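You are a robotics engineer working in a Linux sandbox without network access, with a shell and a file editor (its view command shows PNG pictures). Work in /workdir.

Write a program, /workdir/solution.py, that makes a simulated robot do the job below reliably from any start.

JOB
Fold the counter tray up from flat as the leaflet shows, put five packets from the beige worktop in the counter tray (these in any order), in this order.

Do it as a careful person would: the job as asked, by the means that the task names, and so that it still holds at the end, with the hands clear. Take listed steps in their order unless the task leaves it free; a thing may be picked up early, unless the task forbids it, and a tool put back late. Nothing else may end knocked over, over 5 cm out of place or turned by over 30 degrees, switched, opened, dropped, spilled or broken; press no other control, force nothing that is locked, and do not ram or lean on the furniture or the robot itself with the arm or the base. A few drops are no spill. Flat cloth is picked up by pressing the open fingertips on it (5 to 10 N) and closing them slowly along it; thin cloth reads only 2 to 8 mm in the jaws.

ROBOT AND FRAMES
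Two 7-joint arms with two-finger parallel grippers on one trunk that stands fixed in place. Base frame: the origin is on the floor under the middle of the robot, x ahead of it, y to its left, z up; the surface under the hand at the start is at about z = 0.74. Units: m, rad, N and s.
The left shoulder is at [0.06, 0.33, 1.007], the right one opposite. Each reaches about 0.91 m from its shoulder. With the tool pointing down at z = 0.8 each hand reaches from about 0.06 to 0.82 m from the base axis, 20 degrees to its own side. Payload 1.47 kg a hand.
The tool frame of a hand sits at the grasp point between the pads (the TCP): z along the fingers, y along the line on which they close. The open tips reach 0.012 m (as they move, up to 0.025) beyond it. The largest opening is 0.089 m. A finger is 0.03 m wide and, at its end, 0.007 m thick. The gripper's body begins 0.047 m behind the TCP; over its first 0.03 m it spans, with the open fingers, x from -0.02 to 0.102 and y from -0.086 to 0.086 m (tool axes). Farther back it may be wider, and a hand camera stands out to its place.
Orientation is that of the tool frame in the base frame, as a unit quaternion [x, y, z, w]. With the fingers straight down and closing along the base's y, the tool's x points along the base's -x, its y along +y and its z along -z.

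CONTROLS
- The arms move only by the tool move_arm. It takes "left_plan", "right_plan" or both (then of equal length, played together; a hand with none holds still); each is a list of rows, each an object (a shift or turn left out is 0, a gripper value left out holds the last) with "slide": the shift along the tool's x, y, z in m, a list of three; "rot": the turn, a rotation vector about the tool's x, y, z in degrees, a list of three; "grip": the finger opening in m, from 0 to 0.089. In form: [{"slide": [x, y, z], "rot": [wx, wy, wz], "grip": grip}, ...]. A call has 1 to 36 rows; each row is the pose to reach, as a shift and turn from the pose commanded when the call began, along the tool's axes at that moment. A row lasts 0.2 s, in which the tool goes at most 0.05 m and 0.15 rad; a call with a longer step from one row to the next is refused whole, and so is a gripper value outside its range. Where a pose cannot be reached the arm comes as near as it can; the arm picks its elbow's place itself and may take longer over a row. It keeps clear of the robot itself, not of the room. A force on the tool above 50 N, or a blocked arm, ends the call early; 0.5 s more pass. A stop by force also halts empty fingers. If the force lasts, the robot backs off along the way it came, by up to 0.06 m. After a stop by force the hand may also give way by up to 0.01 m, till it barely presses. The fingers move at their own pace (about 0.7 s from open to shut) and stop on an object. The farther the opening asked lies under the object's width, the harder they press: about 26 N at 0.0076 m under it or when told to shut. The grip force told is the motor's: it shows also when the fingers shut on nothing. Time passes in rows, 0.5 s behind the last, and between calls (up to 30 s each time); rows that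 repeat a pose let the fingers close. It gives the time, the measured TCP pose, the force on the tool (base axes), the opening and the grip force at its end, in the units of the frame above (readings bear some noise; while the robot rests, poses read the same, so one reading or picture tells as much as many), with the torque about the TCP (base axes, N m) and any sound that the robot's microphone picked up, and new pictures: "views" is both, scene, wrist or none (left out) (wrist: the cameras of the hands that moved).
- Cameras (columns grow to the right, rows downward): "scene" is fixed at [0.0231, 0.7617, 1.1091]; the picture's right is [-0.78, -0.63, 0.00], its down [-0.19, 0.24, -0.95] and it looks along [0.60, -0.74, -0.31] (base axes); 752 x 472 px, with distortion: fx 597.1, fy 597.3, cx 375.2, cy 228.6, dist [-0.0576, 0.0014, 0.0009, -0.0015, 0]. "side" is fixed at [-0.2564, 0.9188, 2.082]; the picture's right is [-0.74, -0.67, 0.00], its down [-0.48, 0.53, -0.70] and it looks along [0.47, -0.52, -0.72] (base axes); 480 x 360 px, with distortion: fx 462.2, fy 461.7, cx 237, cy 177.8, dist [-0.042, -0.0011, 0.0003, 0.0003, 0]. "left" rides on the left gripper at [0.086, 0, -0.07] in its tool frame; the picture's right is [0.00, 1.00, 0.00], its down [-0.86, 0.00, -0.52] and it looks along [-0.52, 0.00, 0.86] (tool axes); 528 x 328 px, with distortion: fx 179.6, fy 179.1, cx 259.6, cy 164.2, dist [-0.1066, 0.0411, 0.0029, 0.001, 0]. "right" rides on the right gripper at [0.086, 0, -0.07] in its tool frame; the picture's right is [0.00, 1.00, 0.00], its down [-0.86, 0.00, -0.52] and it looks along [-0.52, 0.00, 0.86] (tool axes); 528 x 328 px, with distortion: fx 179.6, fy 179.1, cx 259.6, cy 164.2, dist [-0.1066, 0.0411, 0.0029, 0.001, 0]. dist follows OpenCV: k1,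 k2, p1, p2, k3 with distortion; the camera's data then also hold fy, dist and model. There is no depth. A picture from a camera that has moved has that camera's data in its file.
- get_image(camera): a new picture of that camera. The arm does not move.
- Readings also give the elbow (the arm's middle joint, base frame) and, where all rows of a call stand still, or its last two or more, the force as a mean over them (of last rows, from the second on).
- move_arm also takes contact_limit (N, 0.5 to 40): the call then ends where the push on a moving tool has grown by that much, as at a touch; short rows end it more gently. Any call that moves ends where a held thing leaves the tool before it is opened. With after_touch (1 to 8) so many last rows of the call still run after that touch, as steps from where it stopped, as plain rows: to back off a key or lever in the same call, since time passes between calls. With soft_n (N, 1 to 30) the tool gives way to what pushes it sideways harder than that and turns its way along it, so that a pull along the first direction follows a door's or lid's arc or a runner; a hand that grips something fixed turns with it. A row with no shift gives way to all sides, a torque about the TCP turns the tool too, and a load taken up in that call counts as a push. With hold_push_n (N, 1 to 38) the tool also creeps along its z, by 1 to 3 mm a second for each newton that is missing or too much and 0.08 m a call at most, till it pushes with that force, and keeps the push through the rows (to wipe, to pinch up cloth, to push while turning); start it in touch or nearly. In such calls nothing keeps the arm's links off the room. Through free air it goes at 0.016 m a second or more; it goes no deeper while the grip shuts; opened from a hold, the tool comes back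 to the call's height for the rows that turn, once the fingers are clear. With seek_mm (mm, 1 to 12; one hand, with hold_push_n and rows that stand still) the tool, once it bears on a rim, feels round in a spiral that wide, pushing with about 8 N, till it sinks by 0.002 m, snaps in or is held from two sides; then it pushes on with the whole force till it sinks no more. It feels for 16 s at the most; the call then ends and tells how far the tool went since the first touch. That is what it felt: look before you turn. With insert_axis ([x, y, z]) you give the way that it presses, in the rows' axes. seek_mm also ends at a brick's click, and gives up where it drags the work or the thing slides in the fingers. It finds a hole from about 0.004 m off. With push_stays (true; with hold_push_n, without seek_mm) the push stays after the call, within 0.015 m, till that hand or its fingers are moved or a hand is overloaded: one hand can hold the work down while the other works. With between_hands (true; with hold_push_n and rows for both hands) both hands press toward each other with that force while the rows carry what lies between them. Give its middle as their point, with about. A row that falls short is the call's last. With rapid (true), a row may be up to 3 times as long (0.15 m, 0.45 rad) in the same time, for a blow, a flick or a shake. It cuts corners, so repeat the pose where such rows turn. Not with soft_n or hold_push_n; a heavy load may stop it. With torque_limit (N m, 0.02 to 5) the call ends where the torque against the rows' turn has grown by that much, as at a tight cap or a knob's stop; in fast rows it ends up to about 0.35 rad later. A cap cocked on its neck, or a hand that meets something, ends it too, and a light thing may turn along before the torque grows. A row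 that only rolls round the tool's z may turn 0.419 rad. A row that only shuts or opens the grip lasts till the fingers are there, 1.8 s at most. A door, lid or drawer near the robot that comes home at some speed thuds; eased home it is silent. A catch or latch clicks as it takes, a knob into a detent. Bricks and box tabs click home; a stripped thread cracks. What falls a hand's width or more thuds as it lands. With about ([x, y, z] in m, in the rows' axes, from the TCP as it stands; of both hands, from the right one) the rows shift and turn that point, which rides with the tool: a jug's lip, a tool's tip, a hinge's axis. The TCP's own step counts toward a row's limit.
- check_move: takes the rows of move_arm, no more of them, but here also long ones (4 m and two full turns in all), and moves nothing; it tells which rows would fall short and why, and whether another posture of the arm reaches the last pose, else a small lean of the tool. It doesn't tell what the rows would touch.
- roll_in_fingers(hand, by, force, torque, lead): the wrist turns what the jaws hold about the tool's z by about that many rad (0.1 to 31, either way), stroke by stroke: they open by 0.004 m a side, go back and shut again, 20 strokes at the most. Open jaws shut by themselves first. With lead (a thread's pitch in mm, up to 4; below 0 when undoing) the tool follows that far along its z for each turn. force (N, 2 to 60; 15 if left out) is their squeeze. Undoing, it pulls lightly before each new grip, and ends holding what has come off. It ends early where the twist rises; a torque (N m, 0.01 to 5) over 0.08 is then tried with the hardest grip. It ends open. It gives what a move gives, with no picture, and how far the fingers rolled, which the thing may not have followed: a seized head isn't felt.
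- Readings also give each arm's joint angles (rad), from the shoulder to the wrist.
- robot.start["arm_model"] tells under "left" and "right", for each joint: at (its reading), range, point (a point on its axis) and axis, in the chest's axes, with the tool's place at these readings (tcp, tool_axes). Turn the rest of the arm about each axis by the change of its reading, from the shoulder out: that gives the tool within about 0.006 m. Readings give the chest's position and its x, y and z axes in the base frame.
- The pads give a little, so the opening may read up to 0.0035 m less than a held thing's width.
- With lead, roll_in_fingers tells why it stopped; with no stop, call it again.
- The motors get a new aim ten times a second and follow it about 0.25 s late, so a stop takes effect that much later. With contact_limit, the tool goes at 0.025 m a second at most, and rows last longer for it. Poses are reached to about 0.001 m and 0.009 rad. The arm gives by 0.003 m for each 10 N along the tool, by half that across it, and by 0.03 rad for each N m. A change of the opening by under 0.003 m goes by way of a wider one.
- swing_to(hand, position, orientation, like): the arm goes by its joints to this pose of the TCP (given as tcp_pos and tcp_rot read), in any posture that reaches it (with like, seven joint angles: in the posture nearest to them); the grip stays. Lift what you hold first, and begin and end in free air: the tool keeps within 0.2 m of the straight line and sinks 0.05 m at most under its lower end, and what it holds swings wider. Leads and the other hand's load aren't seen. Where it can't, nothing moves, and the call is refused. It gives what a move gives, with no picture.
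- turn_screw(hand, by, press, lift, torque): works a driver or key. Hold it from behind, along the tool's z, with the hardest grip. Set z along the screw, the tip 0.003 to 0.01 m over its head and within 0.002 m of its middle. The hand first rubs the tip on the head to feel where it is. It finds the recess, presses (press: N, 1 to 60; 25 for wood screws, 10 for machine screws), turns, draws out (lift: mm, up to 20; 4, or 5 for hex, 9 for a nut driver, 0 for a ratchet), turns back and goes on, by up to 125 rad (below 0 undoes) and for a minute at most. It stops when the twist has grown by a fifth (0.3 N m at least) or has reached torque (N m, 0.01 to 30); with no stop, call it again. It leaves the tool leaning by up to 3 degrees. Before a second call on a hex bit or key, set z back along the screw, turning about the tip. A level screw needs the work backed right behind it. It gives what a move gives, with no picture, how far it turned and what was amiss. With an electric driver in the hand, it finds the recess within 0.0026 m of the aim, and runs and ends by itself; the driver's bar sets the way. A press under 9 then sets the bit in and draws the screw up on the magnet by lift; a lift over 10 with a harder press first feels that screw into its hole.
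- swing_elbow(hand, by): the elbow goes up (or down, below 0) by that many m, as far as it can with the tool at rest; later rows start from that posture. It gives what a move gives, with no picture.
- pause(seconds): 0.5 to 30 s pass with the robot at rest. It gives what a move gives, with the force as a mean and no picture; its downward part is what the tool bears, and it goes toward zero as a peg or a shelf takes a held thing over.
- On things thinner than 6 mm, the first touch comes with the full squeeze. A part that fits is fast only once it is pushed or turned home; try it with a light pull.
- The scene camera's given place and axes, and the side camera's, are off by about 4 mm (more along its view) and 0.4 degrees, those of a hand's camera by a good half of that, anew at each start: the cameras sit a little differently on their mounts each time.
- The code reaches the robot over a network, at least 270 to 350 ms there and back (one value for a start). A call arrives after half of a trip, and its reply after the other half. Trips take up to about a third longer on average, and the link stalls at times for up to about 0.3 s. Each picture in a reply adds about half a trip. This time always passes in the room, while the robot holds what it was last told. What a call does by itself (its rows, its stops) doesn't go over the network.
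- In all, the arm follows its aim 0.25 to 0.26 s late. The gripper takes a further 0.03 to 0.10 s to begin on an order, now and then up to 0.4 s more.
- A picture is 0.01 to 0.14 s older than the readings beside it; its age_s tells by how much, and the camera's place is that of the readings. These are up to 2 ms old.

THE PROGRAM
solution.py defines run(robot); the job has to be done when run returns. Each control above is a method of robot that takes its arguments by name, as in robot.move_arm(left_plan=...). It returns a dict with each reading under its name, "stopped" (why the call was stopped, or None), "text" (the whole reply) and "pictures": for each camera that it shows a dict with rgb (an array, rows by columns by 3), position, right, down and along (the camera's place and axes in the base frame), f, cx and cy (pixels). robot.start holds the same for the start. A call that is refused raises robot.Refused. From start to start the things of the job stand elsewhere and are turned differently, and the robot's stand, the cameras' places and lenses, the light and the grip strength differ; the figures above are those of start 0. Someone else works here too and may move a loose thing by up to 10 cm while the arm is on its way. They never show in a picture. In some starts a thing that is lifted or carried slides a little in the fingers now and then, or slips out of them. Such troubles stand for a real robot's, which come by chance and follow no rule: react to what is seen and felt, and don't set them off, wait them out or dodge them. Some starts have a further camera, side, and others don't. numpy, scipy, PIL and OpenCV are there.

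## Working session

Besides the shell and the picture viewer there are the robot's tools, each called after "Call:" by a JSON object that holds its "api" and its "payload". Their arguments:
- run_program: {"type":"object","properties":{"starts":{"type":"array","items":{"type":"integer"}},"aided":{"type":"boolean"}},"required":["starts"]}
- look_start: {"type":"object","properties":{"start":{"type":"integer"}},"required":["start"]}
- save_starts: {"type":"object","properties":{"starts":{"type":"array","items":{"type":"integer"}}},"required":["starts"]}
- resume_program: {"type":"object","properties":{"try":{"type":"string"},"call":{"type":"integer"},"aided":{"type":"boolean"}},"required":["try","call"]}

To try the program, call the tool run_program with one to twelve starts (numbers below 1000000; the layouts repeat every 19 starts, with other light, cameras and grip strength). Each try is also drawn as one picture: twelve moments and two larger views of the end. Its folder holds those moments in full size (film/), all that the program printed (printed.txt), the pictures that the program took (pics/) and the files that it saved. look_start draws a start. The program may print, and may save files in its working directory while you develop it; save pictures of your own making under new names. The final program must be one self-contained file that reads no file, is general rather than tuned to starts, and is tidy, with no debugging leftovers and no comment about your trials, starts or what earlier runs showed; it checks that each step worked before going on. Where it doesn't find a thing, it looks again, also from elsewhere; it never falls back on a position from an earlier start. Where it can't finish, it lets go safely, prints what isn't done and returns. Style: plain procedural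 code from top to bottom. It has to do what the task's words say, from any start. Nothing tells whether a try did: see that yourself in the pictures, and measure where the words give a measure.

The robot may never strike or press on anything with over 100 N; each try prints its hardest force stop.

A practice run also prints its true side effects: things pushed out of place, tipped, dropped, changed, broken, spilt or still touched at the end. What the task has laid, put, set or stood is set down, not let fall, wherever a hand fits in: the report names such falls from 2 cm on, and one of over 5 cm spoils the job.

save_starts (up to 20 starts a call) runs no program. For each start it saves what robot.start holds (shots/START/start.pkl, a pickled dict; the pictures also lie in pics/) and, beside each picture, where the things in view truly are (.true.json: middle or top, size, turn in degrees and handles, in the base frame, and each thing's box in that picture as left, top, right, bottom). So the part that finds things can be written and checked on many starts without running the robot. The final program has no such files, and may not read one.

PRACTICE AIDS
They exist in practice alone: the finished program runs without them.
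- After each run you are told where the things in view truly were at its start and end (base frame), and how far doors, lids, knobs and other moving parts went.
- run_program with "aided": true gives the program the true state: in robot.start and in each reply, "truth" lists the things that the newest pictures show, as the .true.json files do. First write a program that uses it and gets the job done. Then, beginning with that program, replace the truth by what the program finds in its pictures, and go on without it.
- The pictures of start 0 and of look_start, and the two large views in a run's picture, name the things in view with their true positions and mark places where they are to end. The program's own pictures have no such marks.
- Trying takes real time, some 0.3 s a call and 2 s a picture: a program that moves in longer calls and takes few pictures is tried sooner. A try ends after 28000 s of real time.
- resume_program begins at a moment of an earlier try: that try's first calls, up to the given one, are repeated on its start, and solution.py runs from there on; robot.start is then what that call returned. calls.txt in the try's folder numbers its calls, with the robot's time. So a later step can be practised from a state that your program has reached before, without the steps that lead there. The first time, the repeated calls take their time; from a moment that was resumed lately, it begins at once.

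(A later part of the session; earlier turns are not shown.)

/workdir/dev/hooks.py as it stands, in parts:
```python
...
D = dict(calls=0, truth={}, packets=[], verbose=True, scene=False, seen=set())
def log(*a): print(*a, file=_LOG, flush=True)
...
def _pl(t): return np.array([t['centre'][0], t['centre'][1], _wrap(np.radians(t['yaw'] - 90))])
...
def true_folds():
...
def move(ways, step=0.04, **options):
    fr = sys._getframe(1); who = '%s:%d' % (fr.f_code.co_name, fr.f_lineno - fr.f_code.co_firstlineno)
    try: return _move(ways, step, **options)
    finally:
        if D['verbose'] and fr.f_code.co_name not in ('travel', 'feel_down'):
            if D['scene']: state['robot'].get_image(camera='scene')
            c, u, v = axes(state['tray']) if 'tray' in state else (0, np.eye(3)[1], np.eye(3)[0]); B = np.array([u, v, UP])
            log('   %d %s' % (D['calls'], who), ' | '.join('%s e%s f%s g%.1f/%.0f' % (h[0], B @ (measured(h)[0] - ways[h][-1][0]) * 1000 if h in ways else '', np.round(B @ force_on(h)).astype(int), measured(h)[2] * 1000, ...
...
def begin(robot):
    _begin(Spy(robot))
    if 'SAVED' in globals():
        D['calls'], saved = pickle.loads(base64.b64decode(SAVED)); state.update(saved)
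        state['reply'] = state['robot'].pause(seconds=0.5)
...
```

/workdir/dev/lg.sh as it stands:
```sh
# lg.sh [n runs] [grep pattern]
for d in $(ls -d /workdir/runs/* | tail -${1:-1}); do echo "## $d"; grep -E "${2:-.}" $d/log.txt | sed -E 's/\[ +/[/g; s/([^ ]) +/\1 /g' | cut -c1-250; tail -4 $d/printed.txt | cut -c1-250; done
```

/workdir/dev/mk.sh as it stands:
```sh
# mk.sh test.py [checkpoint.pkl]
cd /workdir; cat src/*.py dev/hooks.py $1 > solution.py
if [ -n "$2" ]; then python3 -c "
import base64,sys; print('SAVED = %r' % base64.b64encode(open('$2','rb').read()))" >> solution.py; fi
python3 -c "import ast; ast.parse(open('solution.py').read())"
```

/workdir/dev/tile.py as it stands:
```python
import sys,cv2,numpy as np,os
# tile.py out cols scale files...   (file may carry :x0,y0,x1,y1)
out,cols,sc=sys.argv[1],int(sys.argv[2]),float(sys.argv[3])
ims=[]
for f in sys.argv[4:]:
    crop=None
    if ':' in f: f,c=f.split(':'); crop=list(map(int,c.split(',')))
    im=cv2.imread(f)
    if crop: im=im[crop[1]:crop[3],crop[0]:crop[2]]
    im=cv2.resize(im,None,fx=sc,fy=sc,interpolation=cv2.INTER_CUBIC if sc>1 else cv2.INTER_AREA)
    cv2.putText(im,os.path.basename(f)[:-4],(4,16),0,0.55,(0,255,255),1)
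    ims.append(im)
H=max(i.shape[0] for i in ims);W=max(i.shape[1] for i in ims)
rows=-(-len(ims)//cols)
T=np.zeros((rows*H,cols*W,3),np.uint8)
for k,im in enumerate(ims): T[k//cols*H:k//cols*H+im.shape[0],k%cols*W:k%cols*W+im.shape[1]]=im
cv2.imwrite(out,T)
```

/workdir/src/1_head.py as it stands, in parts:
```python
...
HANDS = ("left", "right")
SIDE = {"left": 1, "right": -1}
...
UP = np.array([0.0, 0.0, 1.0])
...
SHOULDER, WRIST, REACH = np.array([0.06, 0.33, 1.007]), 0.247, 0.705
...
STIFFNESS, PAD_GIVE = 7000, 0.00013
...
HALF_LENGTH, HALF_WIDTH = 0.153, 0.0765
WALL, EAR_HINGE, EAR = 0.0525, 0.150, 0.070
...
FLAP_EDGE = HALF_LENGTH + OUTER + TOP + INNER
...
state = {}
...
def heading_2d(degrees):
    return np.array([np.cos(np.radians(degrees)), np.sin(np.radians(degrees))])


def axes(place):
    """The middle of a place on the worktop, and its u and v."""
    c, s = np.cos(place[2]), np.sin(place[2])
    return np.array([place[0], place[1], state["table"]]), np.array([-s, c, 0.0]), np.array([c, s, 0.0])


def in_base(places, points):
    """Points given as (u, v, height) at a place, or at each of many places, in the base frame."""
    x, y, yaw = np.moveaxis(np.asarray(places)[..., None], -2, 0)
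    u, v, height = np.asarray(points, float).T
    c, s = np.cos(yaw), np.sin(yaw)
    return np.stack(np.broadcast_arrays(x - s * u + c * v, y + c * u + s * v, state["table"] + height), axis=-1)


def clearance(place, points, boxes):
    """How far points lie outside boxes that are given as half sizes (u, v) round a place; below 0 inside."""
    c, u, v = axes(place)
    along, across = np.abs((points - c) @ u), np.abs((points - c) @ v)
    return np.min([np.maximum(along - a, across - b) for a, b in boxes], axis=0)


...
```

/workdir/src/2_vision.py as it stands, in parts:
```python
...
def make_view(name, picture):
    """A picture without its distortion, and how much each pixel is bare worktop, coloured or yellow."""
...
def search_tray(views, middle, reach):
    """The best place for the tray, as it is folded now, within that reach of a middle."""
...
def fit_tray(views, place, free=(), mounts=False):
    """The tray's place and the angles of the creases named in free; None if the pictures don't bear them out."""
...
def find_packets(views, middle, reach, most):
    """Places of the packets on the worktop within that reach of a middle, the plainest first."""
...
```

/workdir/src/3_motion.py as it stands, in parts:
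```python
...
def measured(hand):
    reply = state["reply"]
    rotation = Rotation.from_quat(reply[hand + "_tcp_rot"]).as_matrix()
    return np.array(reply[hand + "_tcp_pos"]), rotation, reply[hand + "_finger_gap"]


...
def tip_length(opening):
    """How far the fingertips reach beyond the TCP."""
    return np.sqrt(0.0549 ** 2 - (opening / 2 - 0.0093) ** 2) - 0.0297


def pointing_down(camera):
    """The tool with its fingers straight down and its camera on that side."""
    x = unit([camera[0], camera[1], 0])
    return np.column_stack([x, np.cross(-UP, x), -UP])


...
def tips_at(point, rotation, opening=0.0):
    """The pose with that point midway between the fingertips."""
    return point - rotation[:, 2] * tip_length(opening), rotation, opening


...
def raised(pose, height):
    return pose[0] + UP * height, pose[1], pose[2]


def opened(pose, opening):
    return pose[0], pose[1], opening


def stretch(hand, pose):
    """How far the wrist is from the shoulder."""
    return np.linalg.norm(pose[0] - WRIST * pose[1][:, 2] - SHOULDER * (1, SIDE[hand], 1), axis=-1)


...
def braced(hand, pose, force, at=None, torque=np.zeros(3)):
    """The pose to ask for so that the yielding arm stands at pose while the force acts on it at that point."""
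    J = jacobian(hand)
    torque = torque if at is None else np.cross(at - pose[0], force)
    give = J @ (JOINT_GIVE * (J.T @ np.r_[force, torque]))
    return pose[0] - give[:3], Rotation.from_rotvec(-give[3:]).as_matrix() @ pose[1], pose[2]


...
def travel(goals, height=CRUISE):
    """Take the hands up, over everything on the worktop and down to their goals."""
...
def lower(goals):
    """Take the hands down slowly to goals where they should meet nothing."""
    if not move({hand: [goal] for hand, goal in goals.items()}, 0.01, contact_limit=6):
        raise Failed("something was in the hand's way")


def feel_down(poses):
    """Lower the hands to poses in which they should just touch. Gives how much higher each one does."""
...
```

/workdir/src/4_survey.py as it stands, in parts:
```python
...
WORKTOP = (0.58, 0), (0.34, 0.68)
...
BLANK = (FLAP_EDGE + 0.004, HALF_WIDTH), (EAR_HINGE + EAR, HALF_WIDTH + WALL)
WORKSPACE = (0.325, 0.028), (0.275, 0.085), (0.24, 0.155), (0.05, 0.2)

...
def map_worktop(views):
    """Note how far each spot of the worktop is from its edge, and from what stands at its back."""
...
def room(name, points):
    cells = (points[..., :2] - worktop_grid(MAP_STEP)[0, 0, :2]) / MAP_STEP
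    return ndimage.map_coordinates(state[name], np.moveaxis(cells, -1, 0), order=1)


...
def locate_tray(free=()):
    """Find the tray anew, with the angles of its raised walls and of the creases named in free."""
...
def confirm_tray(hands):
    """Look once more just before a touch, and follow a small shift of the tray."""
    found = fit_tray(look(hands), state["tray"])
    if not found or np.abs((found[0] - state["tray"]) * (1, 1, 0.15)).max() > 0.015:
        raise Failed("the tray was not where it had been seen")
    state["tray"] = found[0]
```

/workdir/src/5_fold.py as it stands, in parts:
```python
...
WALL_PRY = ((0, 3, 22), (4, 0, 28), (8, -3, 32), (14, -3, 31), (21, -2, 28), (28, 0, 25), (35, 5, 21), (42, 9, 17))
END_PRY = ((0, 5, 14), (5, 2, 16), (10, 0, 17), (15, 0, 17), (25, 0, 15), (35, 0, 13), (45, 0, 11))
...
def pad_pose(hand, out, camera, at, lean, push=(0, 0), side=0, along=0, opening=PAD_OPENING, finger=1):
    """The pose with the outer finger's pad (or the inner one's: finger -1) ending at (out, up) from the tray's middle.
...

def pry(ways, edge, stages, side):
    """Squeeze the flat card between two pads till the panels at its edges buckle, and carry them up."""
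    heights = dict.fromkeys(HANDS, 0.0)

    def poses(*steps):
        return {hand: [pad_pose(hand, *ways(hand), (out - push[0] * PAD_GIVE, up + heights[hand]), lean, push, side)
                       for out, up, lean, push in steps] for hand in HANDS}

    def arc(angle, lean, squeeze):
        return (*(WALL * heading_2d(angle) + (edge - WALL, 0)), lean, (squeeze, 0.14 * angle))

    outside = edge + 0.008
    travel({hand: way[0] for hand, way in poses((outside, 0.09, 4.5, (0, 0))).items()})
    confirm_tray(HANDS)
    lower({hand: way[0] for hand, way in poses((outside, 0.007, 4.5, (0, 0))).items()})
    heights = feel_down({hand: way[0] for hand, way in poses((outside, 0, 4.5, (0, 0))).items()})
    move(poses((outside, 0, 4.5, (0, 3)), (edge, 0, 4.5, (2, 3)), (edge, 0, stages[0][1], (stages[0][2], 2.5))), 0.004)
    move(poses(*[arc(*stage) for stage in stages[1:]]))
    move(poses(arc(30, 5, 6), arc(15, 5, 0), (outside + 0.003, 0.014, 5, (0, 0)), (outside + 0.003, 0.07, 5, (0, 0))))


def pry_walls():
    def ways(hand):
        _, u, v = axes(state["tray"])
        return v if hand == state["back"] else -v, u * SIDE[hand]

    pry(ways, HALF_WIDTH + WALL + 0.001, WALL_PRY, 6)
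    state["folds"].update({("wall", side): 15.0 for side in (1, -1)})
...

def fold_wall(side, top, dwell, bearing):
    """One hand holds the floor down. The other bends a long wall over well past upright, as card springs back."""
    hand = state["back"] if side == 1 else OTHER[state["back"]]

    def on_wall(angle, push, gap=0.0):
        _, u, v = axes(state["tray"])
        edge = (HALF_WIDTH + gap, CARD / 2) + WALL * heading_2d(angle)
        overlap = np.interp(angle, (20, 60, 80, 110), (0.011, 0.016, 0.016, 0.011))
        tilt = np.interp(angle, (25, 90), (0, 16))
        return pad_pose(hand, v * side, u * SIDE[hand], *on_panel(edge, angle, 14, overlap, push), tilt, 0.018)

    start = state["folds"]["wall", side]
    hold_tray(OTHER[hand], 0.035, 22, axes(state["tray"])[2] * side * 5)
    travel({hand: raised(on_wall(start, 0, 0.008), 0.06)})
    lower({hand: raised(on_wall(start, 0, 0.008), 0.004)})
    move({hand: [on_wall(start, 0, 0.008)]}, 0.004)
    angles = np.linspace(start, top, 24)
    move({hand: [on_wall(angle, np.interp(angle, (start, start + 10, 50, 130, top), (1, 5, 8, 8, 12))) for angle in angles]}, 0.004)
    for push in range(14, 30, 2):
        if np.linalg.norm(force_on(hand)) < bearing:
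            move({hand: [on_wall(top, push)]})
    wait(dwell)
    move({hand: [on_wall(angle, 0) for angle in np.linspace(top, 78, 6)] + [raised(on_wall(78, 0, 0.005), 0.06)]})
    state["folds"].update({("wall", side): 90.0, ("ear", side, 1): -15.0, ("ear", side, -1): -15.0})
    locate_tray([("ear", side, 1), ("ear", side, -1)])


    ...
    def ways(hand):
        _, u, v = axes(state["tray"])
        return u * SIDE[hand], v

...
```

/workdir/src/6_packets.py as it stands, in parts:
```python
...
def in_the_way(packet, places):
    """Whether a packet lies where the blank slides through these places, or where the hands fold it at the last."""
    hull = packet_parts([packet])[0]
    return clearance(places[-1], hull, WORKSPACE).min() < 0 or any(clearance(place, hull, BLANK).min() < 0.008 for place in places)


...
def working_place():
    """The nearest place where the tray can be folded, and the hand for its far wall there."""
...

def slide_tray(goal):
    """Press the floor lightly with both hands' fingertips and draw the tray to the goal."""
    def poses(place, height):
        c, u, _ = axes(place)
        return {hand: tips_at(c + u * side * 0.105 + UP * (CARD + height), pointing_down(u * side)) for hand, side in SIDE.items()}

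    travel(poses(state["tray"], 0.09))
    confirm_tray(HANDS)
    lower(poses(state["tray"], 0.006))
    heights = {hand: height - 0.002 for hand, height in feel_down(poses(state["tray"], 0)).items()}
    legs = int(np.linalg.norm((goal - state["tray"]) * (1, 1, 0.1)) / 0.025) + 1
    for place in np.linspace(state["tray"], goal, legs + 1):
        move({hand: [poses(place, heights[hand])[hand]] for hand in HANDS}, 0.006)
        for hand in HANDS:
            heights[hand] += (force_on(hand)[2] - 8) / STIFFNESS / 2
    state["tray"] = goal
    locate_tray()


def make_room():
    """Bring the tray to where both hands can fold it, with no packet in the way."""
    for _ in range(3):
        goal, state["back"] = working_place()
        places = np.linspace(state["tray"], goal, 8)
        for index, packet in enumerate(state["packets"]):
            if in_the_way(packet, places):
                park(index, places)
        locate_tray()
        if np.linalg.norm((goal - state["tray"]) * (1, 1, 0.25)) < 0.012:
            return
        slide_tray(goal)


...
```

Call:
{"api": "resume_program", "payload": {"try": "052_start0", "call": 35, "aided": true}}

```text
start 0: the program ran to its end; ended at 385 s after 262 calls; force stops 4, the hardest at 50 N; side effects: none; picture: runs/055_start0/film.png
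truly, at the start (base frame, m): counter tray middle [0.541, 0.069, 0.741], turned -105.0 degrees; packet middle [0.403, 0.381, 0.76], turned -115.0 degrees; counter tray inside top [0.545, 0.068, 0.743], turned -105.0 degrees; packet middle [0.628, 0.394, 0.76], turned -93.0 degrees; packet middle [0.685, -0.355, 0.76], turned -86.0 degrees; packet middle [0.532, -0.256, 0.76], turned -89.0 degrees; packet middle [0.524, 0.405, 0.76], turned -85.0 degrees; counter tray right wall top middle [0.486, -0.133, 0.741], turned to 0.0 degrees (shut 90.0, open 0.0); counter tray right inner wall middle [0.478, -0.162, 0.741], turned to 0.0 degrees (shut 90.0, open 0.0); counter tray right outer wall middle [0.494, -0.105, 0.741], turned to 0.0 degrees (shut 90.0, open 0.0); counter tray right front ear middle [0.394, -0.082, 0.741], turned to 0.0 degrees (shut 90.0, open 0.0); counter tray right back ear middle [0.591, -0.135, 0.741], turned to 0.0 degrees (shut 90.0, open 0.0); counter tray left front ear middle [0.491, 0.274, 0.741], turned to 0.0 degrees (shut 90.0, open 0.0); counter tray front wall middle [0.441, 0.096, 0.741], turned to 0.0 degrees (shut 90.0, open 0.0); counter tray back wall middle [0.641, 0.042, 0.741], turned to 0.0 degrees (shut 90.0, open 0.0); counter tray left outer wall middle [0.588, 0.243, 0.741], turned to 0.0 degrees (shut 90.0, open 0.0)
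truly, at the end (base frame, m): counter tray middle [0.535, 0.061, 0.741], turned -106.0 degrees; packet middle [0.563, -0.285, 0.76], turned -90.0 degrees; counter tray inside top [0.539, 0.06, 0.743], turned -106.0 degrees; packet middle [0.629, 0.422, 0.76], turned -93.0 degrees; packet middle [0.403, 0.381, 0.76], turned -115.0 degrees; packet middle [0.524, 0.405, 0.76], turned -85.0 degrees; counter tray left outer wall middle [0.585, 0.234, 0.742], turned to 0.2 degrees (shut 90.0, open 0.0); counter tray right outer wall middle [0.485, -0.111, 0.742], turned to 0.0 degrees (shut 90.0, open 0.0); counter tray left wall top middle [0.594, 0.263, 0.742], turned to -0.0 degrees (shut 90.0, open 0.0); counter tray right wall top middle [0.476, -0.14, 0.742], turned to -0.0 degrees (shut 90.0, open 0.0); counter tray left back ear middle [0.684, 0.21, 0.742], turned to 0.2 degrees (shut 90.0, open 0.0); counter tray left inner wall middle [0.602, 0.291, 0.742], turned to -0.0 degrees (shut 90.0, open 0.0); counter tray right back ear middle [0.581, -0.144, 0.742], turned to 0.2 degrees (shut 90.0, open 0.0); counter tray left front ear middle [0.489, 0.267, 0.742], turned to 0.2 degrees (shut 90.0, open 0.0); counter tray right front ear middle [0.386, -0.087, 0.742], turned to 0.3 degrees (shut 90.0, open 0.0); counter tray right inner wall middle [0.468, -0.168, 0.742], turned to -0.0 degrees (shut 90.0, open 0.0)
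truly, parts that move: counter tray right wall top turns from 90 (shut) to 0 (open) degrees: 0 at the start, 0 to 0 on the way, -0 at the end; counter tray right inner wall turns from 90 (shut) to 0 (open) degrees: 0 at the start, 0 to 0 on the way, -0 at the end; counter tray right outer wall turns from 90 (shut) to 0 (open) degrees: 0 at the start, 0 to 0.4 on the way, 0 at the end; counter tray right front ear turns from 90 (shut) to 0 (open) degrees: 0 at the start, 0 to 0.4 on the way, 0.3 at the end; counter tray right back ear turns from 90 (shut) to 0 (open) degrees: 0 at the start, 0 to 0.3 on the way, 0.2 at the end; counter tray left front ear turns from 90 (shut) to 0 (open) degrees: 0 at the start, 0 to 0.3 on the way, 0.2 at the end; counter tray front wall turns from 90 (shut) to 0 (open) degrees: 0 at the start, 0 to 0.1 on the way, 0.1 at the end; counter tray back wall turns from 90 (shut) to 0 (open) degrees: 0 at the start, 0 to 0.1 on the way, 0.1 at the end
```

```bash
cd /workdir; sh dev/lg.sh 1 'RES' | cut -c1-150
```

```text
## /workdir/runs/055_start0
RES 15 0 0 [-1.1 -2.4] ['6/4', '6/4', 'T2/4', 'T4/2'] [-50. -40. -60.] [-21.9 -15.1 -29.6]
RES 15 0 0 [-2.1 -2.4] ['6/6', 'T2/6', 'T-0/6', 'STOP'] [28.1 24.9 30.4] [20.1 19.9 30.4]
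RES 15 0 0 [-2.4 -2.5] ['7/6', 'T1/1', '5/7', 'T1/1'] [-29.9 -20.1 -29.6] [-10.9 -6.1 5.3]
RES 15 0 0 [-1.1 -2.4] ['8/4', 'T5/4', 'T2/3', 'T2/4'] [39.1 33.9 65.3] [24.1 22.9 30.4]
RES 12 12 0 [-2.2 -3.8] ['6/6', '4/5', '5/5', '5/7'] [-25.9 -17.1 -29.6] [-5.9 -5.1 5.3]
RES 12 12 0 [-2.4 -2.4] ['3/8', 'T3/4', 'T6/5', 'T5/5'] [44.1 34.9 65.3] [18.1 17.9 30.4]
RES 12 12 0 [-3.6 -3.9] ['5/9', '6/6', 'STOP'] [-31.9 -22.1 -29.6] [-24.9 -17.1 -12.2]
RES 12 12 0 [-2.5 -3.8] ['4/7', 'T4/3', 'T4/4', 'T2/1'] [25.1 22.9 47.8] [7.1 9.9 12.9]
RES 0 12 0 [-2.6 -2.6] ['5/6', '3/3', 'T0/0', '7/7'] [-42.9 -30.1 -47.1] [-9.9 -7.1 -12.2]
RES 0 12 0 [-2.4 -2.3] ['6/7', 'STOP'] [40.1 32.9 47.8] [35.1 29.9 47.8]
RES 0 12 0 [-2.5 -2.6] ['3/7', '4/4', '5/6', '5/5'] [-14.9 -10.1 -12.2] [-4.9 -3.1 5.3]
RES 0 12 0 [-2.5 -2.4] ['5/5', 'T3/4', 'STOP'] [45.1 36.9 65.3] [37.1 30.9 65.3]
RES 0 0 0.04 [-0.9 -2.4] ['5/4', '4/4', '4/5', '5/7'] [-12.9 -9.1 5.3] [-5.9 -1.1 5.3]
RES 0 0 0.04 [-0.9 -2.3] ['6/7', 'T5/3', 'T5/2', 'T3/0'] [44.1 38.9 65.3] [27.1 24.9 47.8]
RES 0 0 0.04 [-0.9 -0.9] ['6/6', '5/4', '4/5', '6/9'] [-22.9 -15.1 -12.2] [-7.9 -2.1 5.3]
RES 0 0 0.04 [-0.6 -0.8] ['6/6', 'T1/6', 'T2/2', '4/3'] [42.1 37.9 65.3] [16.1 11.9 47.8]
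RES 12 0 0.04 [-2. -2.4] ['6/5', '6/6', 'T6/2', 'T3/4'] [-33.9 -28.1 -12.2] [-14.9 -7.1 -12.2]
RES 12 0 0.04 [-1. -2.4] ['4/6', 'T5/3', 'T1/5', 'T3/4'] [35.1 32.9 47.8] [14.1 14.9 30.4]
RES 12 0 0.04 [-1. -2.2] ['4/7', 'T5/3', '5/8', '7/8'] [-35.9 -25.1 -29.6] [-11.9 -2.1 5.3]
RES 12 0 0.04 [0.6 -2.1] ['6/6', 'T1/4', 'T3/4', 'T2/0'] [38.1 37.9 65.3] [6.1 7.9 12.9]
```

```bash
cd /workdir; python3 - <<'E'
p='src/5_fold.py'; s=open(p).read()
a=s.index('def pry(ways, edge, stages, side):'); b=s.index('def fold_wall(')
s=s[:a]+'''def at_walls(hand):
    _, u, v = axes(state["tray"])
    return v if hand == state["back"] else -v, u * SIDE[hand]


def at_ends(hand):
    _, u, v = axes(state["tray"])
    return u * SIDE[hand], v


def flank(ways, edge, side):
    """Set a pad down on the worktop just outside each of two opposite edges of the card.

    Gives a function that turns steps of (out from the edge, up, lean, push) into both hands' poses.
    """
    heights = dict.fromkeys(HANDS, 0.015 * np.sin(np.radians(max(-side, 0))))

    def poses(*steps):
        return {hand: [pad_pose(hand, *ways(hand), (edge + out - push[0] * PAD_GIVE, up + heights[hand]), lean, push, side)
                       for out, up, lean, push in steps] for hand in HANDS}

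    def outside(up):
        return {hand: way[0] for hand, way in poses((0.008, up, 4.5, (0, 0))).items()}

    travel(outside(0.09))
    confirm_tray(HANDS)
    lower(outside(0.007))
    for hand, height in feel_down(outside(0)).items():
        heights[hand] += height
    return poses


def pry(ways, edge, stages, side):
    """Squeeze the flat card between two pads till the panels at its edges buckle, and carry them up."""
    def arc(angle, lean, squeeze):
        return (*(WALL * heading_2d(angle) - (WALL, 0)), lean, (squeeze, 0.14 * angle))

    poses = flank(ways, edge, side)
    move(poses((0.008, 0, 4.5, (0, 3)), (0, 0, 4.5, (2, 3)), (0, 0, stages[0][1], (stages[0][2], 2.5))), 0.004)
    move(poses(*[arc(*stage) for stage in stages[1:]]))
    move(poses(arc(30, 5, 6), arc(15, 5, 0), (0.011, 0.014, 5, (0, 0)), (0.011, 0.07, 5, (0, 0))))


def pry_walls():
    pry(at_walls, HALF_WIDTH + WALL + 0.001, WALL_PRY, 6)
    state["folds"].update({("wall", side): 15.0 for side in (1, -1)})
    locate_tray()


'''+s[b:]
s=s.replace('''    def ways(hand):
        _, u, v = axes(state["tray"])
        return u * SIDE[hand], v

    pry(ways, FLAP_EDGE - 0.0005, END_PRY, 0)''','''    pry(at_ends, FLAP_EDGE - 0.0005, END_PRY, 0)''')
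open(p,'w').write(s)
p='src/6_packets.py'; s=open(p).read()
a=s.index('def slide_tray(goal):'); b=s.index('def make_room')
s=s[:a]+'''def slide_tray(goal):
    """Take the blank lightly between two pads at its ends and slide it to the goal."""
    for lean in range(0, 25, 4):
        if max(stretch(hand, pad_pose(hand, *at_ends(hand), (FLAP_EDGE, 0), 4.5, side=-lean)) for hand in HANDS) < REACH - 0.01:
            break
    poses = flank(at_ends, FLAP_EDGE - 0.0005, -lean)
    move(poses((0.008, 0, 4.5, (0, 1)), (0, 0, 4.5, (5, 1))), 0.004)
    for state["tray"] in np.linspace(state["tray"], goal, 4)[1:]:
        move(poses((0, 0.0005, 4.5, (5, 0))), 0.008)
    move(poses((0.008, 0.001, 4.5, (0, 0)), (0.008, 0.07, 4.5, (0, 0))))
    locate_tray()


'''+s[b:]
s=s.replace('any(clearance(place, hull, BLANK).min() < 0.008 for place in places)','any(clearance(place, hull, BLANK + FLANKS).min() < 0.008 for place in places)')
open(p,'w').write(s)
p='src/4_survey.py'; s=open(p).read()
s=s.replace("WORKSPACE = (0.325, 0.028),","FLANKS = ((0.305, 0.02),)\nWORKSPACE = (0.325, 0.028),")
open(p,'w').write(s)
E
cat > tmp/c.py <<'E'
import sys,json,glob,pickle,time
exec(''.join(open(f).read() for f in sorted(glob.glob('src/*.py'))))
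class R: pass
for s in range(19):
    r=R(); r.start=pickle.load(open(f'shots/{s}/start.pkl','rb')); begin(r)
    views=[make_view(n,r.start['pictures'][n]) for n in HANDS]
    state['tray']=fit_tray(views,search_tray(views,(0.58,0,0),(0.2,0.3,1.5)))[0]
    state['packets']=find_packets(views,*WORKTOP,5); map_worktop(views)
    goal,back=working_place(); places=np.linspace(state['tray'],goal,8)
    st=[max(stretch(hand, pad_pose(hand, *at_ends(hand), (FLAP_EDGE, 0), 4.5, side=-lean)) for hand in HANDS) for lean in (0,8,16,24)]
    T=[t for f in glob.glob(f'shots/{s}/pics/*.true.json') for t in json.load(open(f))['things'] if t['name']=='leaflet']
    print(s,np.round(state['tray']*(1000,1000,57.3)),'->',np.round((goal-state['tray'])*(1000,1000,57.3)),back,np.round(st,3),'park',sum(in_the_way(p,places) for p in state['packets']),'ends to edge',np.round(room('to_edge',in_base(state['tray'],[(.28,0,0),(-.28,0,0)])),2),'cam to back',np.round(room('to_back',in_base(state['tray'],[(.24,.11,0),(-.24,.11,0)])),2),T[0]['centre'] if T else '')
E
python3 tmp/c.py
```

```text
0 [539.  65. -15.] -> [-24. -15.  -3.] right [0.546 0.51  0.474 0.441] park 2 ends to edge [0.3  0.15] cam to back [0.14 0.24] 
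1 [636.  83. -38.] -> [ -66. -163.   18.] right [0.735 0.705 0.675 0.647] park 2 ends to edge [0.36 0.05] cam to back [0.   0.17] 
2 [560. -10.   5.] -> [-30.  30.   7.] left [0.526 0.488 0.452 0.417] park 1 ends to edge [0.17 0.22] cam to back [0.15 0.17] 
3 [591.  40. -22.] -> [-66.   0.   1.] right [0.631 0.595 0.56  0.527] park 3 ends to edge [0.33 0.12] cam to back [0.03 0.11] 
4 [578. -24. -22.] -> [-33.   4.   2.] right [0.624 0.587 0.551 0.517] park 3 ends to edge [0.32 0.11] cam to back [0.05 0.28] 
5 [537. -98.   5.] -> [ -2.  -2. -10.] right [0.498 0.461 0.424 0.393] park 2 ends to edge [0.19 0.24] cam to back [0.17 0.11] 
6 [537. 137.  11.] -> [-22.  -7.  -1.] left [0.567 0.53  0.495 0.461] park 1 ends to edge [0.16 0.27] cam to back [0.18 0.15] 
7 [527.  41. -16.] -> [-37.  -1.   8.] right [0.541 0.504 0.468 0.434] park 1 ends to edge [0.29 0.13] cam to back [0.03 0.26] 
8 [484.  -3.  16.] -> [-19. -37.  -4.] left [0.501 0.463 0.427 0.392] park 1 ends to edge [0.14 0.29] cam to back [0.12 0.05] 
9 [515. 159. -13.] -> [-35. -39.  -9.] right [0.517 0.482 0.449 0.417] park 0 ends to edge [0.26 0.13] cam to back [0.12 0.18] 
10 [508. -16.  13.] -> [0. 0. 0.] left [0.511 0.474 0.437 0.402] park 0 ends to edge [0.12 0.25] cam to back [0.21 0.11] 
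11 [550. -15.  -2.] -> [-25. -15.  -5.] right [0.505 0.469 0.432 0.398] park 1 ends to edge [0.24 0.23] cam to back [0.14 0.11] 
12 [613.   1.  -5.] -> [-73. -31.  -9.] right [0.58  0.543 0.506 0.472] park 2 ends to edge [0.27 0.23] cam to back [0.11 0.15] 
13 [581.   9.  -1.] -> [-51.  31.   8.] left [0.53  0.493 0.456 0.422] park 2 ends to edge [0.22 0.21] cam to back [0.2  0.13] 
14 [482. 108.   1.] -> [3. 2. 5.] left [0.463 0.429 0.396 0.366] park 4 ends to edge [0.16 0.17] cam to back [0.21 0.13] 
15 [564. -57. -18.] -> [0. 0. 0.] right [0.599 0.562 0.525 0.49 ] park 1 ends to edge [0.24 0.07] cam to back [0.19 0.13] 
16 [571.  -4. -21.] -> [-46.  24.   3.] right [0.608 0.571 0.535 0.501] park 2 ends to edge [0.35 0.15] cam to back [0.1  0.21] 
17 [ 520. -101.    7.] -> [-35.  31.   5.] left [0.49  0.453 0.417 0.383] park 2 ends to edge [0.17 0.24] cam to back [0.1  0.14] 
18 [640.  66.   9.] -> [-75.  24.   8.] left [0.635 0.598 0.561 0.527] park 2 ends to edge [0.2  0.27] cam to back [0.14 0.11] 
```

```bash
cd /workdir; cat > dev/t5.py <<'E'
def run(robot):
    begin(robot); D['scene'] = True
    hand = 'right'; end = -1
    def pose(at, lean=0, push=(0, 0), **fingers):
        _, u, v = axes(state["tray"])
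        return pad_pose(hand, u * end, v, at, lean, push, **fingers)
    def astride(gap, height, room=0.0):
        return pose((HALF_LENGTH - 0.0085 - gap, height), opening=gap + 0.01 + room, finger=-1)
    travel({hand: astride(0.034, 0.075, 0.012)})
    move({hand: [astride(0.034, 0.048, 0.012), astride(0.034, 0.04, 0.008), astride(0.032, 0.026, 0.004), astride(0.03, 0.013)]}, 0.006)
    move({hand: [astride(gap, 0.013) for gap in np.linspace(0.024, 0, 5)]}, 0.004)
    pinch = opened(state["aim"][hand], 0.004)
    move({hand: [pinch] * 2})
    for d in range(2, 16, 2):
        move({hand: [braced(hand, raised(pinch, -0.0003 * d), UP * d * 2.2)]}, 0.003)
    move({hand: [pinch, opened(pinch, 0.03), opened(pinch, 0.03), raised(opened(pinch, 0.03), 0.08)]})
E
sh dev/mk.sh dev/t5.py runs/052_start2/cp_206.pkl
```

```text
(no output)
```

Call:
{"api": "resume_program", "payload": {"try": "052_start2", "call": 206, "aided": true}}

```text
start 2: the program ran to its end; ended at 540 s after 25 calls; force stops 0; side effects: none; picture: runs/056_start2/film.png
truly, at the start (base frame, m): counter tray middle [0.56, -0.008, 0.741], turned 95.0 degrees; packet middle [0.716, 0.296, 0.76], turned -57.0 degrees; counter tray inside top [0.556, -0.009, 0.743], turned 95.0 degrees; packet middle [0.473, -0.378, 0.76], turned -61.0 degrees; packet middle [0.702, -0.295, 0.76], turned -93.0 degrees; packet middle [0.569, 0.354, 0.76], turned -82.0 degrees; packet middle [0.458, 0.342, 0.76], turned -96.0 degrees; counter tray left back ear middle [0.474, -0.2, 0.741], turned to 0.0 degrees (shut 90.0, open 0.0); counter tray right back ear middle [0.444, 0.167, 0.741], turned to 0.0 degrees (shut 90.0, open 0.0); counter tray right outer wall middle [0.546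, 0.171, 0.741], turned to 0.0 degrees (shut 90.0, open 0.0); counter tray right wall top middle [0.543, 0.201, 0.741], turned to 0.0 degrees (shut 90.0, open 0.0); counter tray right inner wall middle [0.541, 0.23, 0.741], turned to 0.0 degrees (shut 90.0, open 0.0); counter tray left outer wall middle [0.575, -0.188, 0.741], turned to 0.0 degrees (shut 90.0, open 0.0); counter tray back wall middle [0.458, -0.017, 0.741], turned to 0.0 degrees (shut 90.0, open 0.0); counter tray left wall top middle [0.578, -0.217, 0.741], turned to 0.0 degrees (shut 90.0, open 0.0); counter tray left inner wall middle [0.58, -0.247, 0.741], turned to 0.0 degrees (shut 90.0, open 0.0)
truly, at the end (base frame, m): counter tray middle [0.503, 0.012, 0.741], turned 99.0 degrees; packet middle [0.43, 0.387, 0.76], turned -95.0 degrees; counter tray inside top [0.499, 0.012, 0.743], turned 99.0 degrees; packet middle [0.473, -0.378, 0.76], turned -61.0 degrees; packet middle [0.702, -0.295, 0.76], turned -93.0 degrees; packet middle [0.569, 0.354, 0.76], turned -82.0 degrees; packet middle [0.716, 0.296, 0.76], turned -57.0 degrees; counter tray left wall top middle [0.527, -0.136, 0.795], turned to 75.0 degrees (shut 90.0, open 0.0); counter tray left inner wall middle [0.527, -0.132, 0.77], turned to 103.9 degrees (shut 90.0, open 0.0); counter tray left outer wall middle [0.528, -0.139, 0.768], turned to 89.7 degrees (shut 90.0, open 0.0); counter tray left front ear middle [0.57, -0.129, 0.769], turned to 89.6 degrees (shut 90.0, open 0.0); counter tray left back ear middle [0.485, -0.143, 0.768], turned to 89.6 degrees (shut 90.0, open 0.0); counter tray right wall top middle [0.479, 0.161, 0.795], turned to 89.4 degrees (shut 90.0, open 0.0); counter tray right outer wall middle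 [0.479, 0.164, 0.768], turned to 89.5 degrees (shut 90.0, open 0.0); counter tray right inner wall middle [0.48, 0.157, 0.768], turned to 89.8 degrees (shut 90.0, open 0.0); counter tray right front ear middle [0.522, 0.168, 0.769], turned to 89.6 degrees (shut 90.0, open 0.0)
truly, parts that move: counter tray left back ear turns from 90 (shut) to 0 (open) degrees: 0 at the start, -27.9 to 154.6 on the way, 89.6 at the end; counter tray right back ear turns from 90 (shut) to 0 (open) degrees: 0 at the start, -27.9 to 150.1 on the way, 89.6 at the end; counter tray right outer wall turns from 90 (shut) to 0 (open) degrees: 0 at the start, -0.1 to 91.5 on the way, 89.5 at the end; counter tray right wall top turns from 90 (shut) to 0 (open) degrees: 0 at the start, 0 to 96.6 on the way, 89.4 at the end; counter tray right inner wall turns from 90 (shut) to 0 (open) degrees: 0 at the start, 0 to 108.6 on the way, 89.8 at the end; counter tray left outer wall turns from 90 (shut) to 0 (open) degrees: 0 at the start, -0.1 to 90.5 on the way, 89.7 at the end; counter tray back wall turns from 90 (shut) to 0 (open) degrees: 0 at the start, 0 to 146.1 on the way, 86 at the end; counter tray left wall top turns from 90 (shut) to 0 (open) degrees: 0 at the start, 0 to 98 on the way, 75 at the end
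```

```bash
cd /workdir; sh dev/lg.sh 1 | cut -c1-150
```

```text
## /workdir/runs/056_start2
   211 run:9 r e[2.4 -0.7 0.9] f[1 1 0] g39.9/0 W ? ? | L E 90 ? F 90 89 90 | R E 90 90 F 90 70 108
   213 run:10 r e[2.4 -0.9 0.4] f[-1 0 0] g10.9/1 W ? ? | L E 90 ? F 90 89 90 | R E 90 90 F 90 70 109
   215 run:12 r e[-0.8 0.1 -0. ] f[0 0 0] g9.0/20 W ? ? | L E 90 ? F 90 89 90 | R E 90 90 F 90 70 110
   217 run:14 r e[-0.6 0.9 2. ] f[-1 2 5] g9.0/20 W ? ? | L E 90 ? F 90 89 90 | R E 90 90 F 90 70 110
   219 run:14 r e[-0.9 2. 4.2] f[0 -1 6] g9.0/20 W ? ? | L E 90 ? F 90 89 90 | R E 90 90 F 90 70 110
   221 run:14 r e[-0.9 3.3 6.3] f[-1 0 10] g9.0/20 W ? ? | L E 90 ? F 90 89 90 | R E 90 90 F 90 71 110
   223 run:14 r e[-0.9 4.5 8.2] f[-1 1 14] g9.0/20 W ? ? | L E 90 ? F 90 89 90 | R E 90 90 F 90 71 109
   225 run:14 r e[-0.8 5.8 10.3] f[-1 3 16] g9.9/20 W ? ? | L E 90 ? F 90 89 90 | R E 90 90 F 90 71 109
   227 run:14 r e[-0.8 6.9 12.3] f[0 4 20] g8.9/20 W ? ? | L E 90 ? F 90 89 90 | R E 90 90 F 90 72 108
   229 run:14 r e[-0.8 8.3 14. ] f[0 6 20] g8.9/20 W ? ? | L E 90 ? F 90 89 90 | R E 90 90 F 90 74 106
   231 run:15 r e[1.4 0.6 -0.2] f[0 -1 0] g30.1/0 W ? ? | L E 90 ? F 90 89 90 | R E 90 90 F 90 75 104
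```

```bash
cd /workdir; cat > dev/t5.py <<'E'
def fine():
    for cam in ('scene', 'left'): state['robot'].get_image(camera=cam)
    f = true_folds(); log('      ', ' '.join('%s=%.1f' % (''.join(map(str, k)), x) for k, x in sorted(f.items()) if k[0] == 'wall' or k[-1] == -1), D['truth']['counter tray']['tilt'])
def run(robot):
    begin(robot); D['scene'] = False
    hand = 'right'; end = -1
    c, u, v = axes(state["tray"]); fine()
    top = tips_at(c + u * end * (HALF_LENGTH - 0.012) + UP * 0.056, pointing_down(v))
    travel({hand: raised(top, 0.02)}); move({hand: [raised(top, 0.006)]}); fine()
    for f in (2, 6, 10, 16, 22, 28, 34, 40):
        move({hand: [braced(hand, raised(top, 0.001), UP * f, top[0])]}, 0.003); fine()
    move({hand: [top, raised(top, 0.04)]}, 0.01); fine()
E
sh dev/mk.sh dev/t5.py runs/052_start2/cp_206.pkl
```

```text
(no output)
```

Call:
{"api": "resume_program", "payload": {"try": "052_start2", "call": 206, "aided": true}}

```text
start 2: the program ran to its end; ended at 540 s after 34 calls; force stops 0; side effects: none; picture: runs/057_start2/film.png
truly, at the start (base frame, m): counter tray middle [0.56, -0.008, 0.741], turned 95.0 degrees; packet middle [0.716, 0.296, 0.76], turned -57.0 degrees; counter tray inside top [0.556, -0.009, 0.743], turned 95.0 degrees; packet middle [0.473, -0.378, 0.76], turned -61.0 degrees; packet middle [0.702, -0.295, 0.76], turned -93.0 degrees; packet middle [0.569, 0.354, 0.76], turned -82.0 degrees; packet middle [0.458, 0.342, 0.76], turned -96.0 degrees; counter tray left back ear middle [0.474, -0.2, 0.741], turned to 0.0 degrees (shut 90.0, open 0.0); counter tray right back ear middle [0.444, 0.167, 0.741], turned to 0.0 degrees (shut 90.0, open 0.0); counter tray right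 outer wall middle [0.546, 0.171, 0.741], turned to 0.0 degrees (shut 90.0, open 0.0); counter tray right wall top middle [0.543, 0.201, 0.741], turned to 0.0 degrees (shut 90.0, open 0.0); counter tray right inner wall middle [0.541, 0.23, 0.741], turned to 0.0 degrees (shut 90.0, open 0.0); counter tray left outer wall middle [0.575, -0.188, 0.741], turned to 0.0 degrees (shut 90.0, open 0.0); counter tray back wall middle [0.458, -0.017, 0.741], turned to 0.0 degrees (shut 90.0, open 0.0); counter tray left wall top middle [0.578, -0.217, 0.741], turned to 0.0 degrees (shut 90.0, open 0.0); counter tray left inner wall middle [0.58, -0.247, 0.741], turned to 0.0 degrees (shut 90.0, open 0.0)
truly, at the end (base frame, m): counter tray middle [0.507, 0.004, 0.741], turned 99.0 degrees; packet middle [0.43, 0.387, 0.76], turned -95.0 degrees; counter tray inside top [0.503, 0.003, 0.743], turned 99.0 degrees; packet middle [0.473, -0.378, 0.76], turned -61.0 degrees; packet middle [0.702, -0.295, 0.76], turned -93.0 degrees; packet middle [0.569, 0.354, 0.76], turned -82.0 degrees; packet middle [0.716, 0.296, 0.76], turned -57.0 degrees; counter tray left inner wall middle [0.533, -0.154, 0.795], turned to 64.2 degrees (shut 90.0, open 0.0); counter tray left wall top middle [0.537, -0.179, 0.786], turned to 51.5 degrees (shut 90.0, open 0.0); counter tray left back ear middle [0.489, -0.152, 0.768], turned to 89.0 degrees (shut 90.0, open 0.0); counter tray left front ear middle [0.574, -0.139, 0.769], turned to 87.5 degrees (shut 90.0, open 0.0); counter tray left outer wall middle [0.534, -0.164, 0.762], turned to 51.5 degrees (shut 90.0, open 0.0); counter tray right wall top middle [0.483, 0.152, 0.795], turned to 89.4 degrees (shut 90.0, open 0.0); counter tray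 right outer wall middle [0.483, 0.155, 0.768], turned to 89.5 degrees (shut 90.0, open 0.0); counter tray right inner wall middle [0.484, 0.148, 0.768], turned to 89.8 degrees (shut 90.0, open 0.0); counter tray right front ear middle [0.526, 0.159, 0.769], turned to 89.6 degrees (shut 90.0, open 0.0)
truly, parts that move: counter tray left back ear turns from 90 (shut) to 0 (open) degrees: 0 at the start, 0 to 89.7 on the way, 89 at the end; counter tray right back ear turns from 90 (shut) to 0 (open) degrees: 0 at the start, 0 to 0 on the way, 0 at the end; counter tray right outer wall turns from 90 (shut) to 0 (open) degrees: 0 at the start, 0 to 89.5 on the way, 89.5 at the end; counter tray right wall top turns from 90 (shut) to 0 (open) degrees: 0 at the start, 0 to 89.4 on the way, 89.4 at the end; counter tray right inner wall turns from 90 (shut) to 0 (open) degrees: 0 at the start, 0 to 89.8 on the way, 89.8 at the end; counter tray left outer wall turns from 90 (shut) to 0 (open) degrees: 0 at the start, 0 to 89.8 on the way, 51.5 at the end; counter tray back wall turns from 90 (shut) to 0 (open) degrees: 0 at the start, 0 to 88.6 on the way, 88.6 at the end; counter tray left wall top turns from 90 (shut) to 0 (open) degrees: 0 at the start, 0 to 69.7 on the way, 51.5 at the end
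```

```bash
cd /workdir; sh dev/lg.sh 1 | cut -c1-150; d=$(ls -d runs/* | tail -1); ls $d/pics | grep png | tail -8; python3 dev/tile.py tmp/a.png 2 2.5 $(ls $d/pics/*left.png | tail -11 | head -1):170,130,360,300 $(ls $d/pics/*left.png | tail -1):170,130,360,300  $(ls $d/pics/*scene.png | tail -11 | head -1):250,180,500,380 $(ls $d/pics/*scene.png | tail -1):250,180,500,380
```

```text
## /workdir/runs/057_start2
       ear-1-1=89.7 ear1-1=89.6 inner-1=108.5 outer-1=89.8 top-1=69.7 wall-1=88.6 0
   211 run:5 r e[-0.6 0.5 -0.4] f[0 0 0] g0.0/21 
       ear-1-1=89.7 ear1-1=89.6 inner-1=108.5 outer-1=89.8 top-1=69.7 wall-1=88.6 0
   214 run:7 r e[0.2 -0.4 -0.3] f[0 0 1] g0.0/21 
       ear-1-1=89.7 ear1-1=89.6 inner-1=108.5 outer-1=89.8 top-1=69.7 wall-1=88.6 0
   217 run:7 r e[0.2 -0.6 -0. ] f[0 -1 -1] g0.0/21 
       ear-1-1=89.7 ear1-1=89.7 inner-1=108.7 outer-1=89.8 top-1=69.5 wall-1=88.6 0
   220 run:7 r e[-0.2 -0.3 -0.2] f[0 1 0] g0.0/20 
       ear-1-1=89.7 ear1-1=89.7 inner-1=108.3 outer-1=89.8 top-1=69.6 wall-1=88.6 0
   223 run:7 r e[0.2 -1.1 0.2] f[1 1 2] g0.0/20 
       ear-1-1=89.0 ear1-1=88.4 inner-1=68.6 outer-1=78.6 top-1=55.6 wall-1=88.6 0
   226 run:7 r e[-0.4 0.6 1.7] f[1 1 4] g0.0/20 
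       ear-1-1=89.0 ear1-1=88.4 inner-1=68.6 outer-1=78.6 top-1=55.7 wall-1=88.6 0
   229 run:7 r e[-0. 1.3 3. ] f[-1 3 7] g0.0/20 
       ear-1-1=89.0 ear1-1=88.5 inner-1=68.9 outer-1=78.7 top-1=55.6 wall-1=88.6 0
   232 run:7 r e[0.3 2. 4.5] f[0 2 8] g0.0/20 
       ear-1-1=89.0 ear1-1=88.5 inner-1=69.3 outer-1=78.9 top-1=55.5 wall-1=88.6 0
   235 run:7 r e[0.6 3.3 5.8] f[1 3 9] g0.0/20 
       ear-1-1=89.0 ear1-1=88.5 inner-1=71.1 outer-1=79.3 top-1=54.5 wall-1=88.6 0
   238 run:8 r e[-0.7 -0.3 -0.3] f[0 0 1] g0.0/20 
       ear-1-1=89.0 ear1-1=87.5 inner-1=64.2 outer-1=51.5 top-1=51.5 wall-1=88.6 0
270_scene.png
271_left.png
273_scene.png
274_left.png
276_scene.png
277_left.png
279_scene.png
280_left.png
```

View /workdir/tmp/a.png

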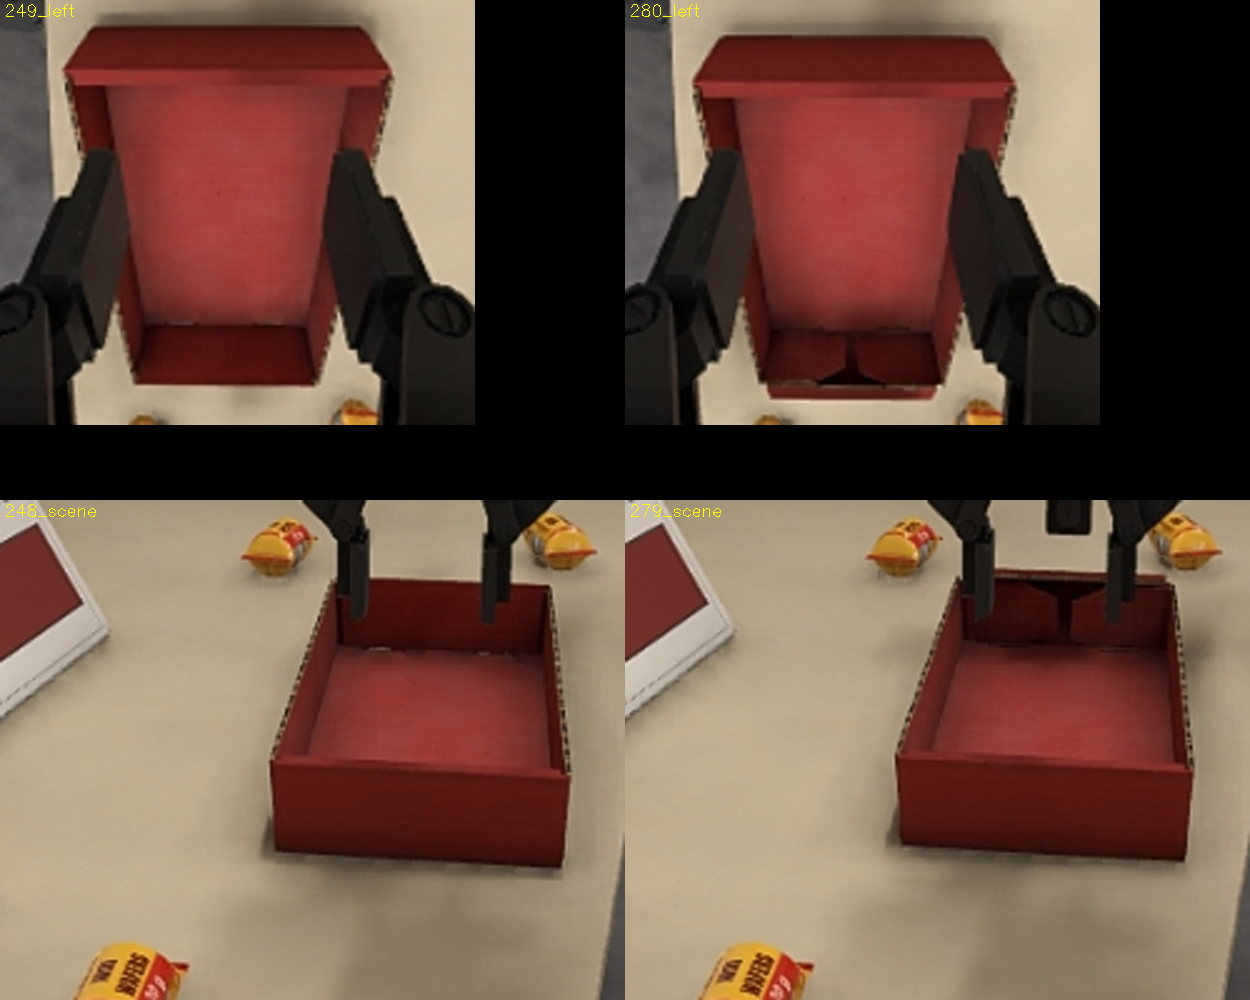

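```bash
cd /workdir; cat > dev/t5.py <<'E'
def fine():
    for cam in ('scene',): state['robot'].get_image(camera=cam)
    f = true_folds(); T = D['truth']['counter tray']; c, u, v = axes(_pl(T)); p, R, g = measured('right'); tip = p + R[:, 2] * tip_length(max(g, 0)) - c
    log('      ', ' '.join('%s=%.1f' % (''.join(map(str, k)), x) for k, x in sorted(f.items()) if k[0] == 'wall' or k[-1] == -1), T['tilt'], 'tip', np.array([tip @ u, tip @ v, tip[2]]) * 1000)
def run(robot):
    begin(robot); D['scene'] = False
    state['aim'] = {h: opened(measured(h), 0) for h in HANDS}
    hand = 'right'; end = -1; fine(); state['tray'] = _pl(D['truth']['counter tray'])
    c, u, v = axes(state["tray"])
    top = tips_at(c + u * end * (HALF_LENGTH - 0.006) + UP * 0.056, pointing_down(v))
    for d in (-0.003, -0.001, 0.001, 0.003, 0.005, 0.008, 0.011, 0.014, 0.017):
        move({hand: [raised(top, -d)]}, 0.003); fine()
    move({hand: [top, raised(top, 0.04)]}, 0.01); fine()
E
sh dev/mk.sh dev/t5.py runs/052_start2/cp_180.pkl
```

```text
(no output)
```

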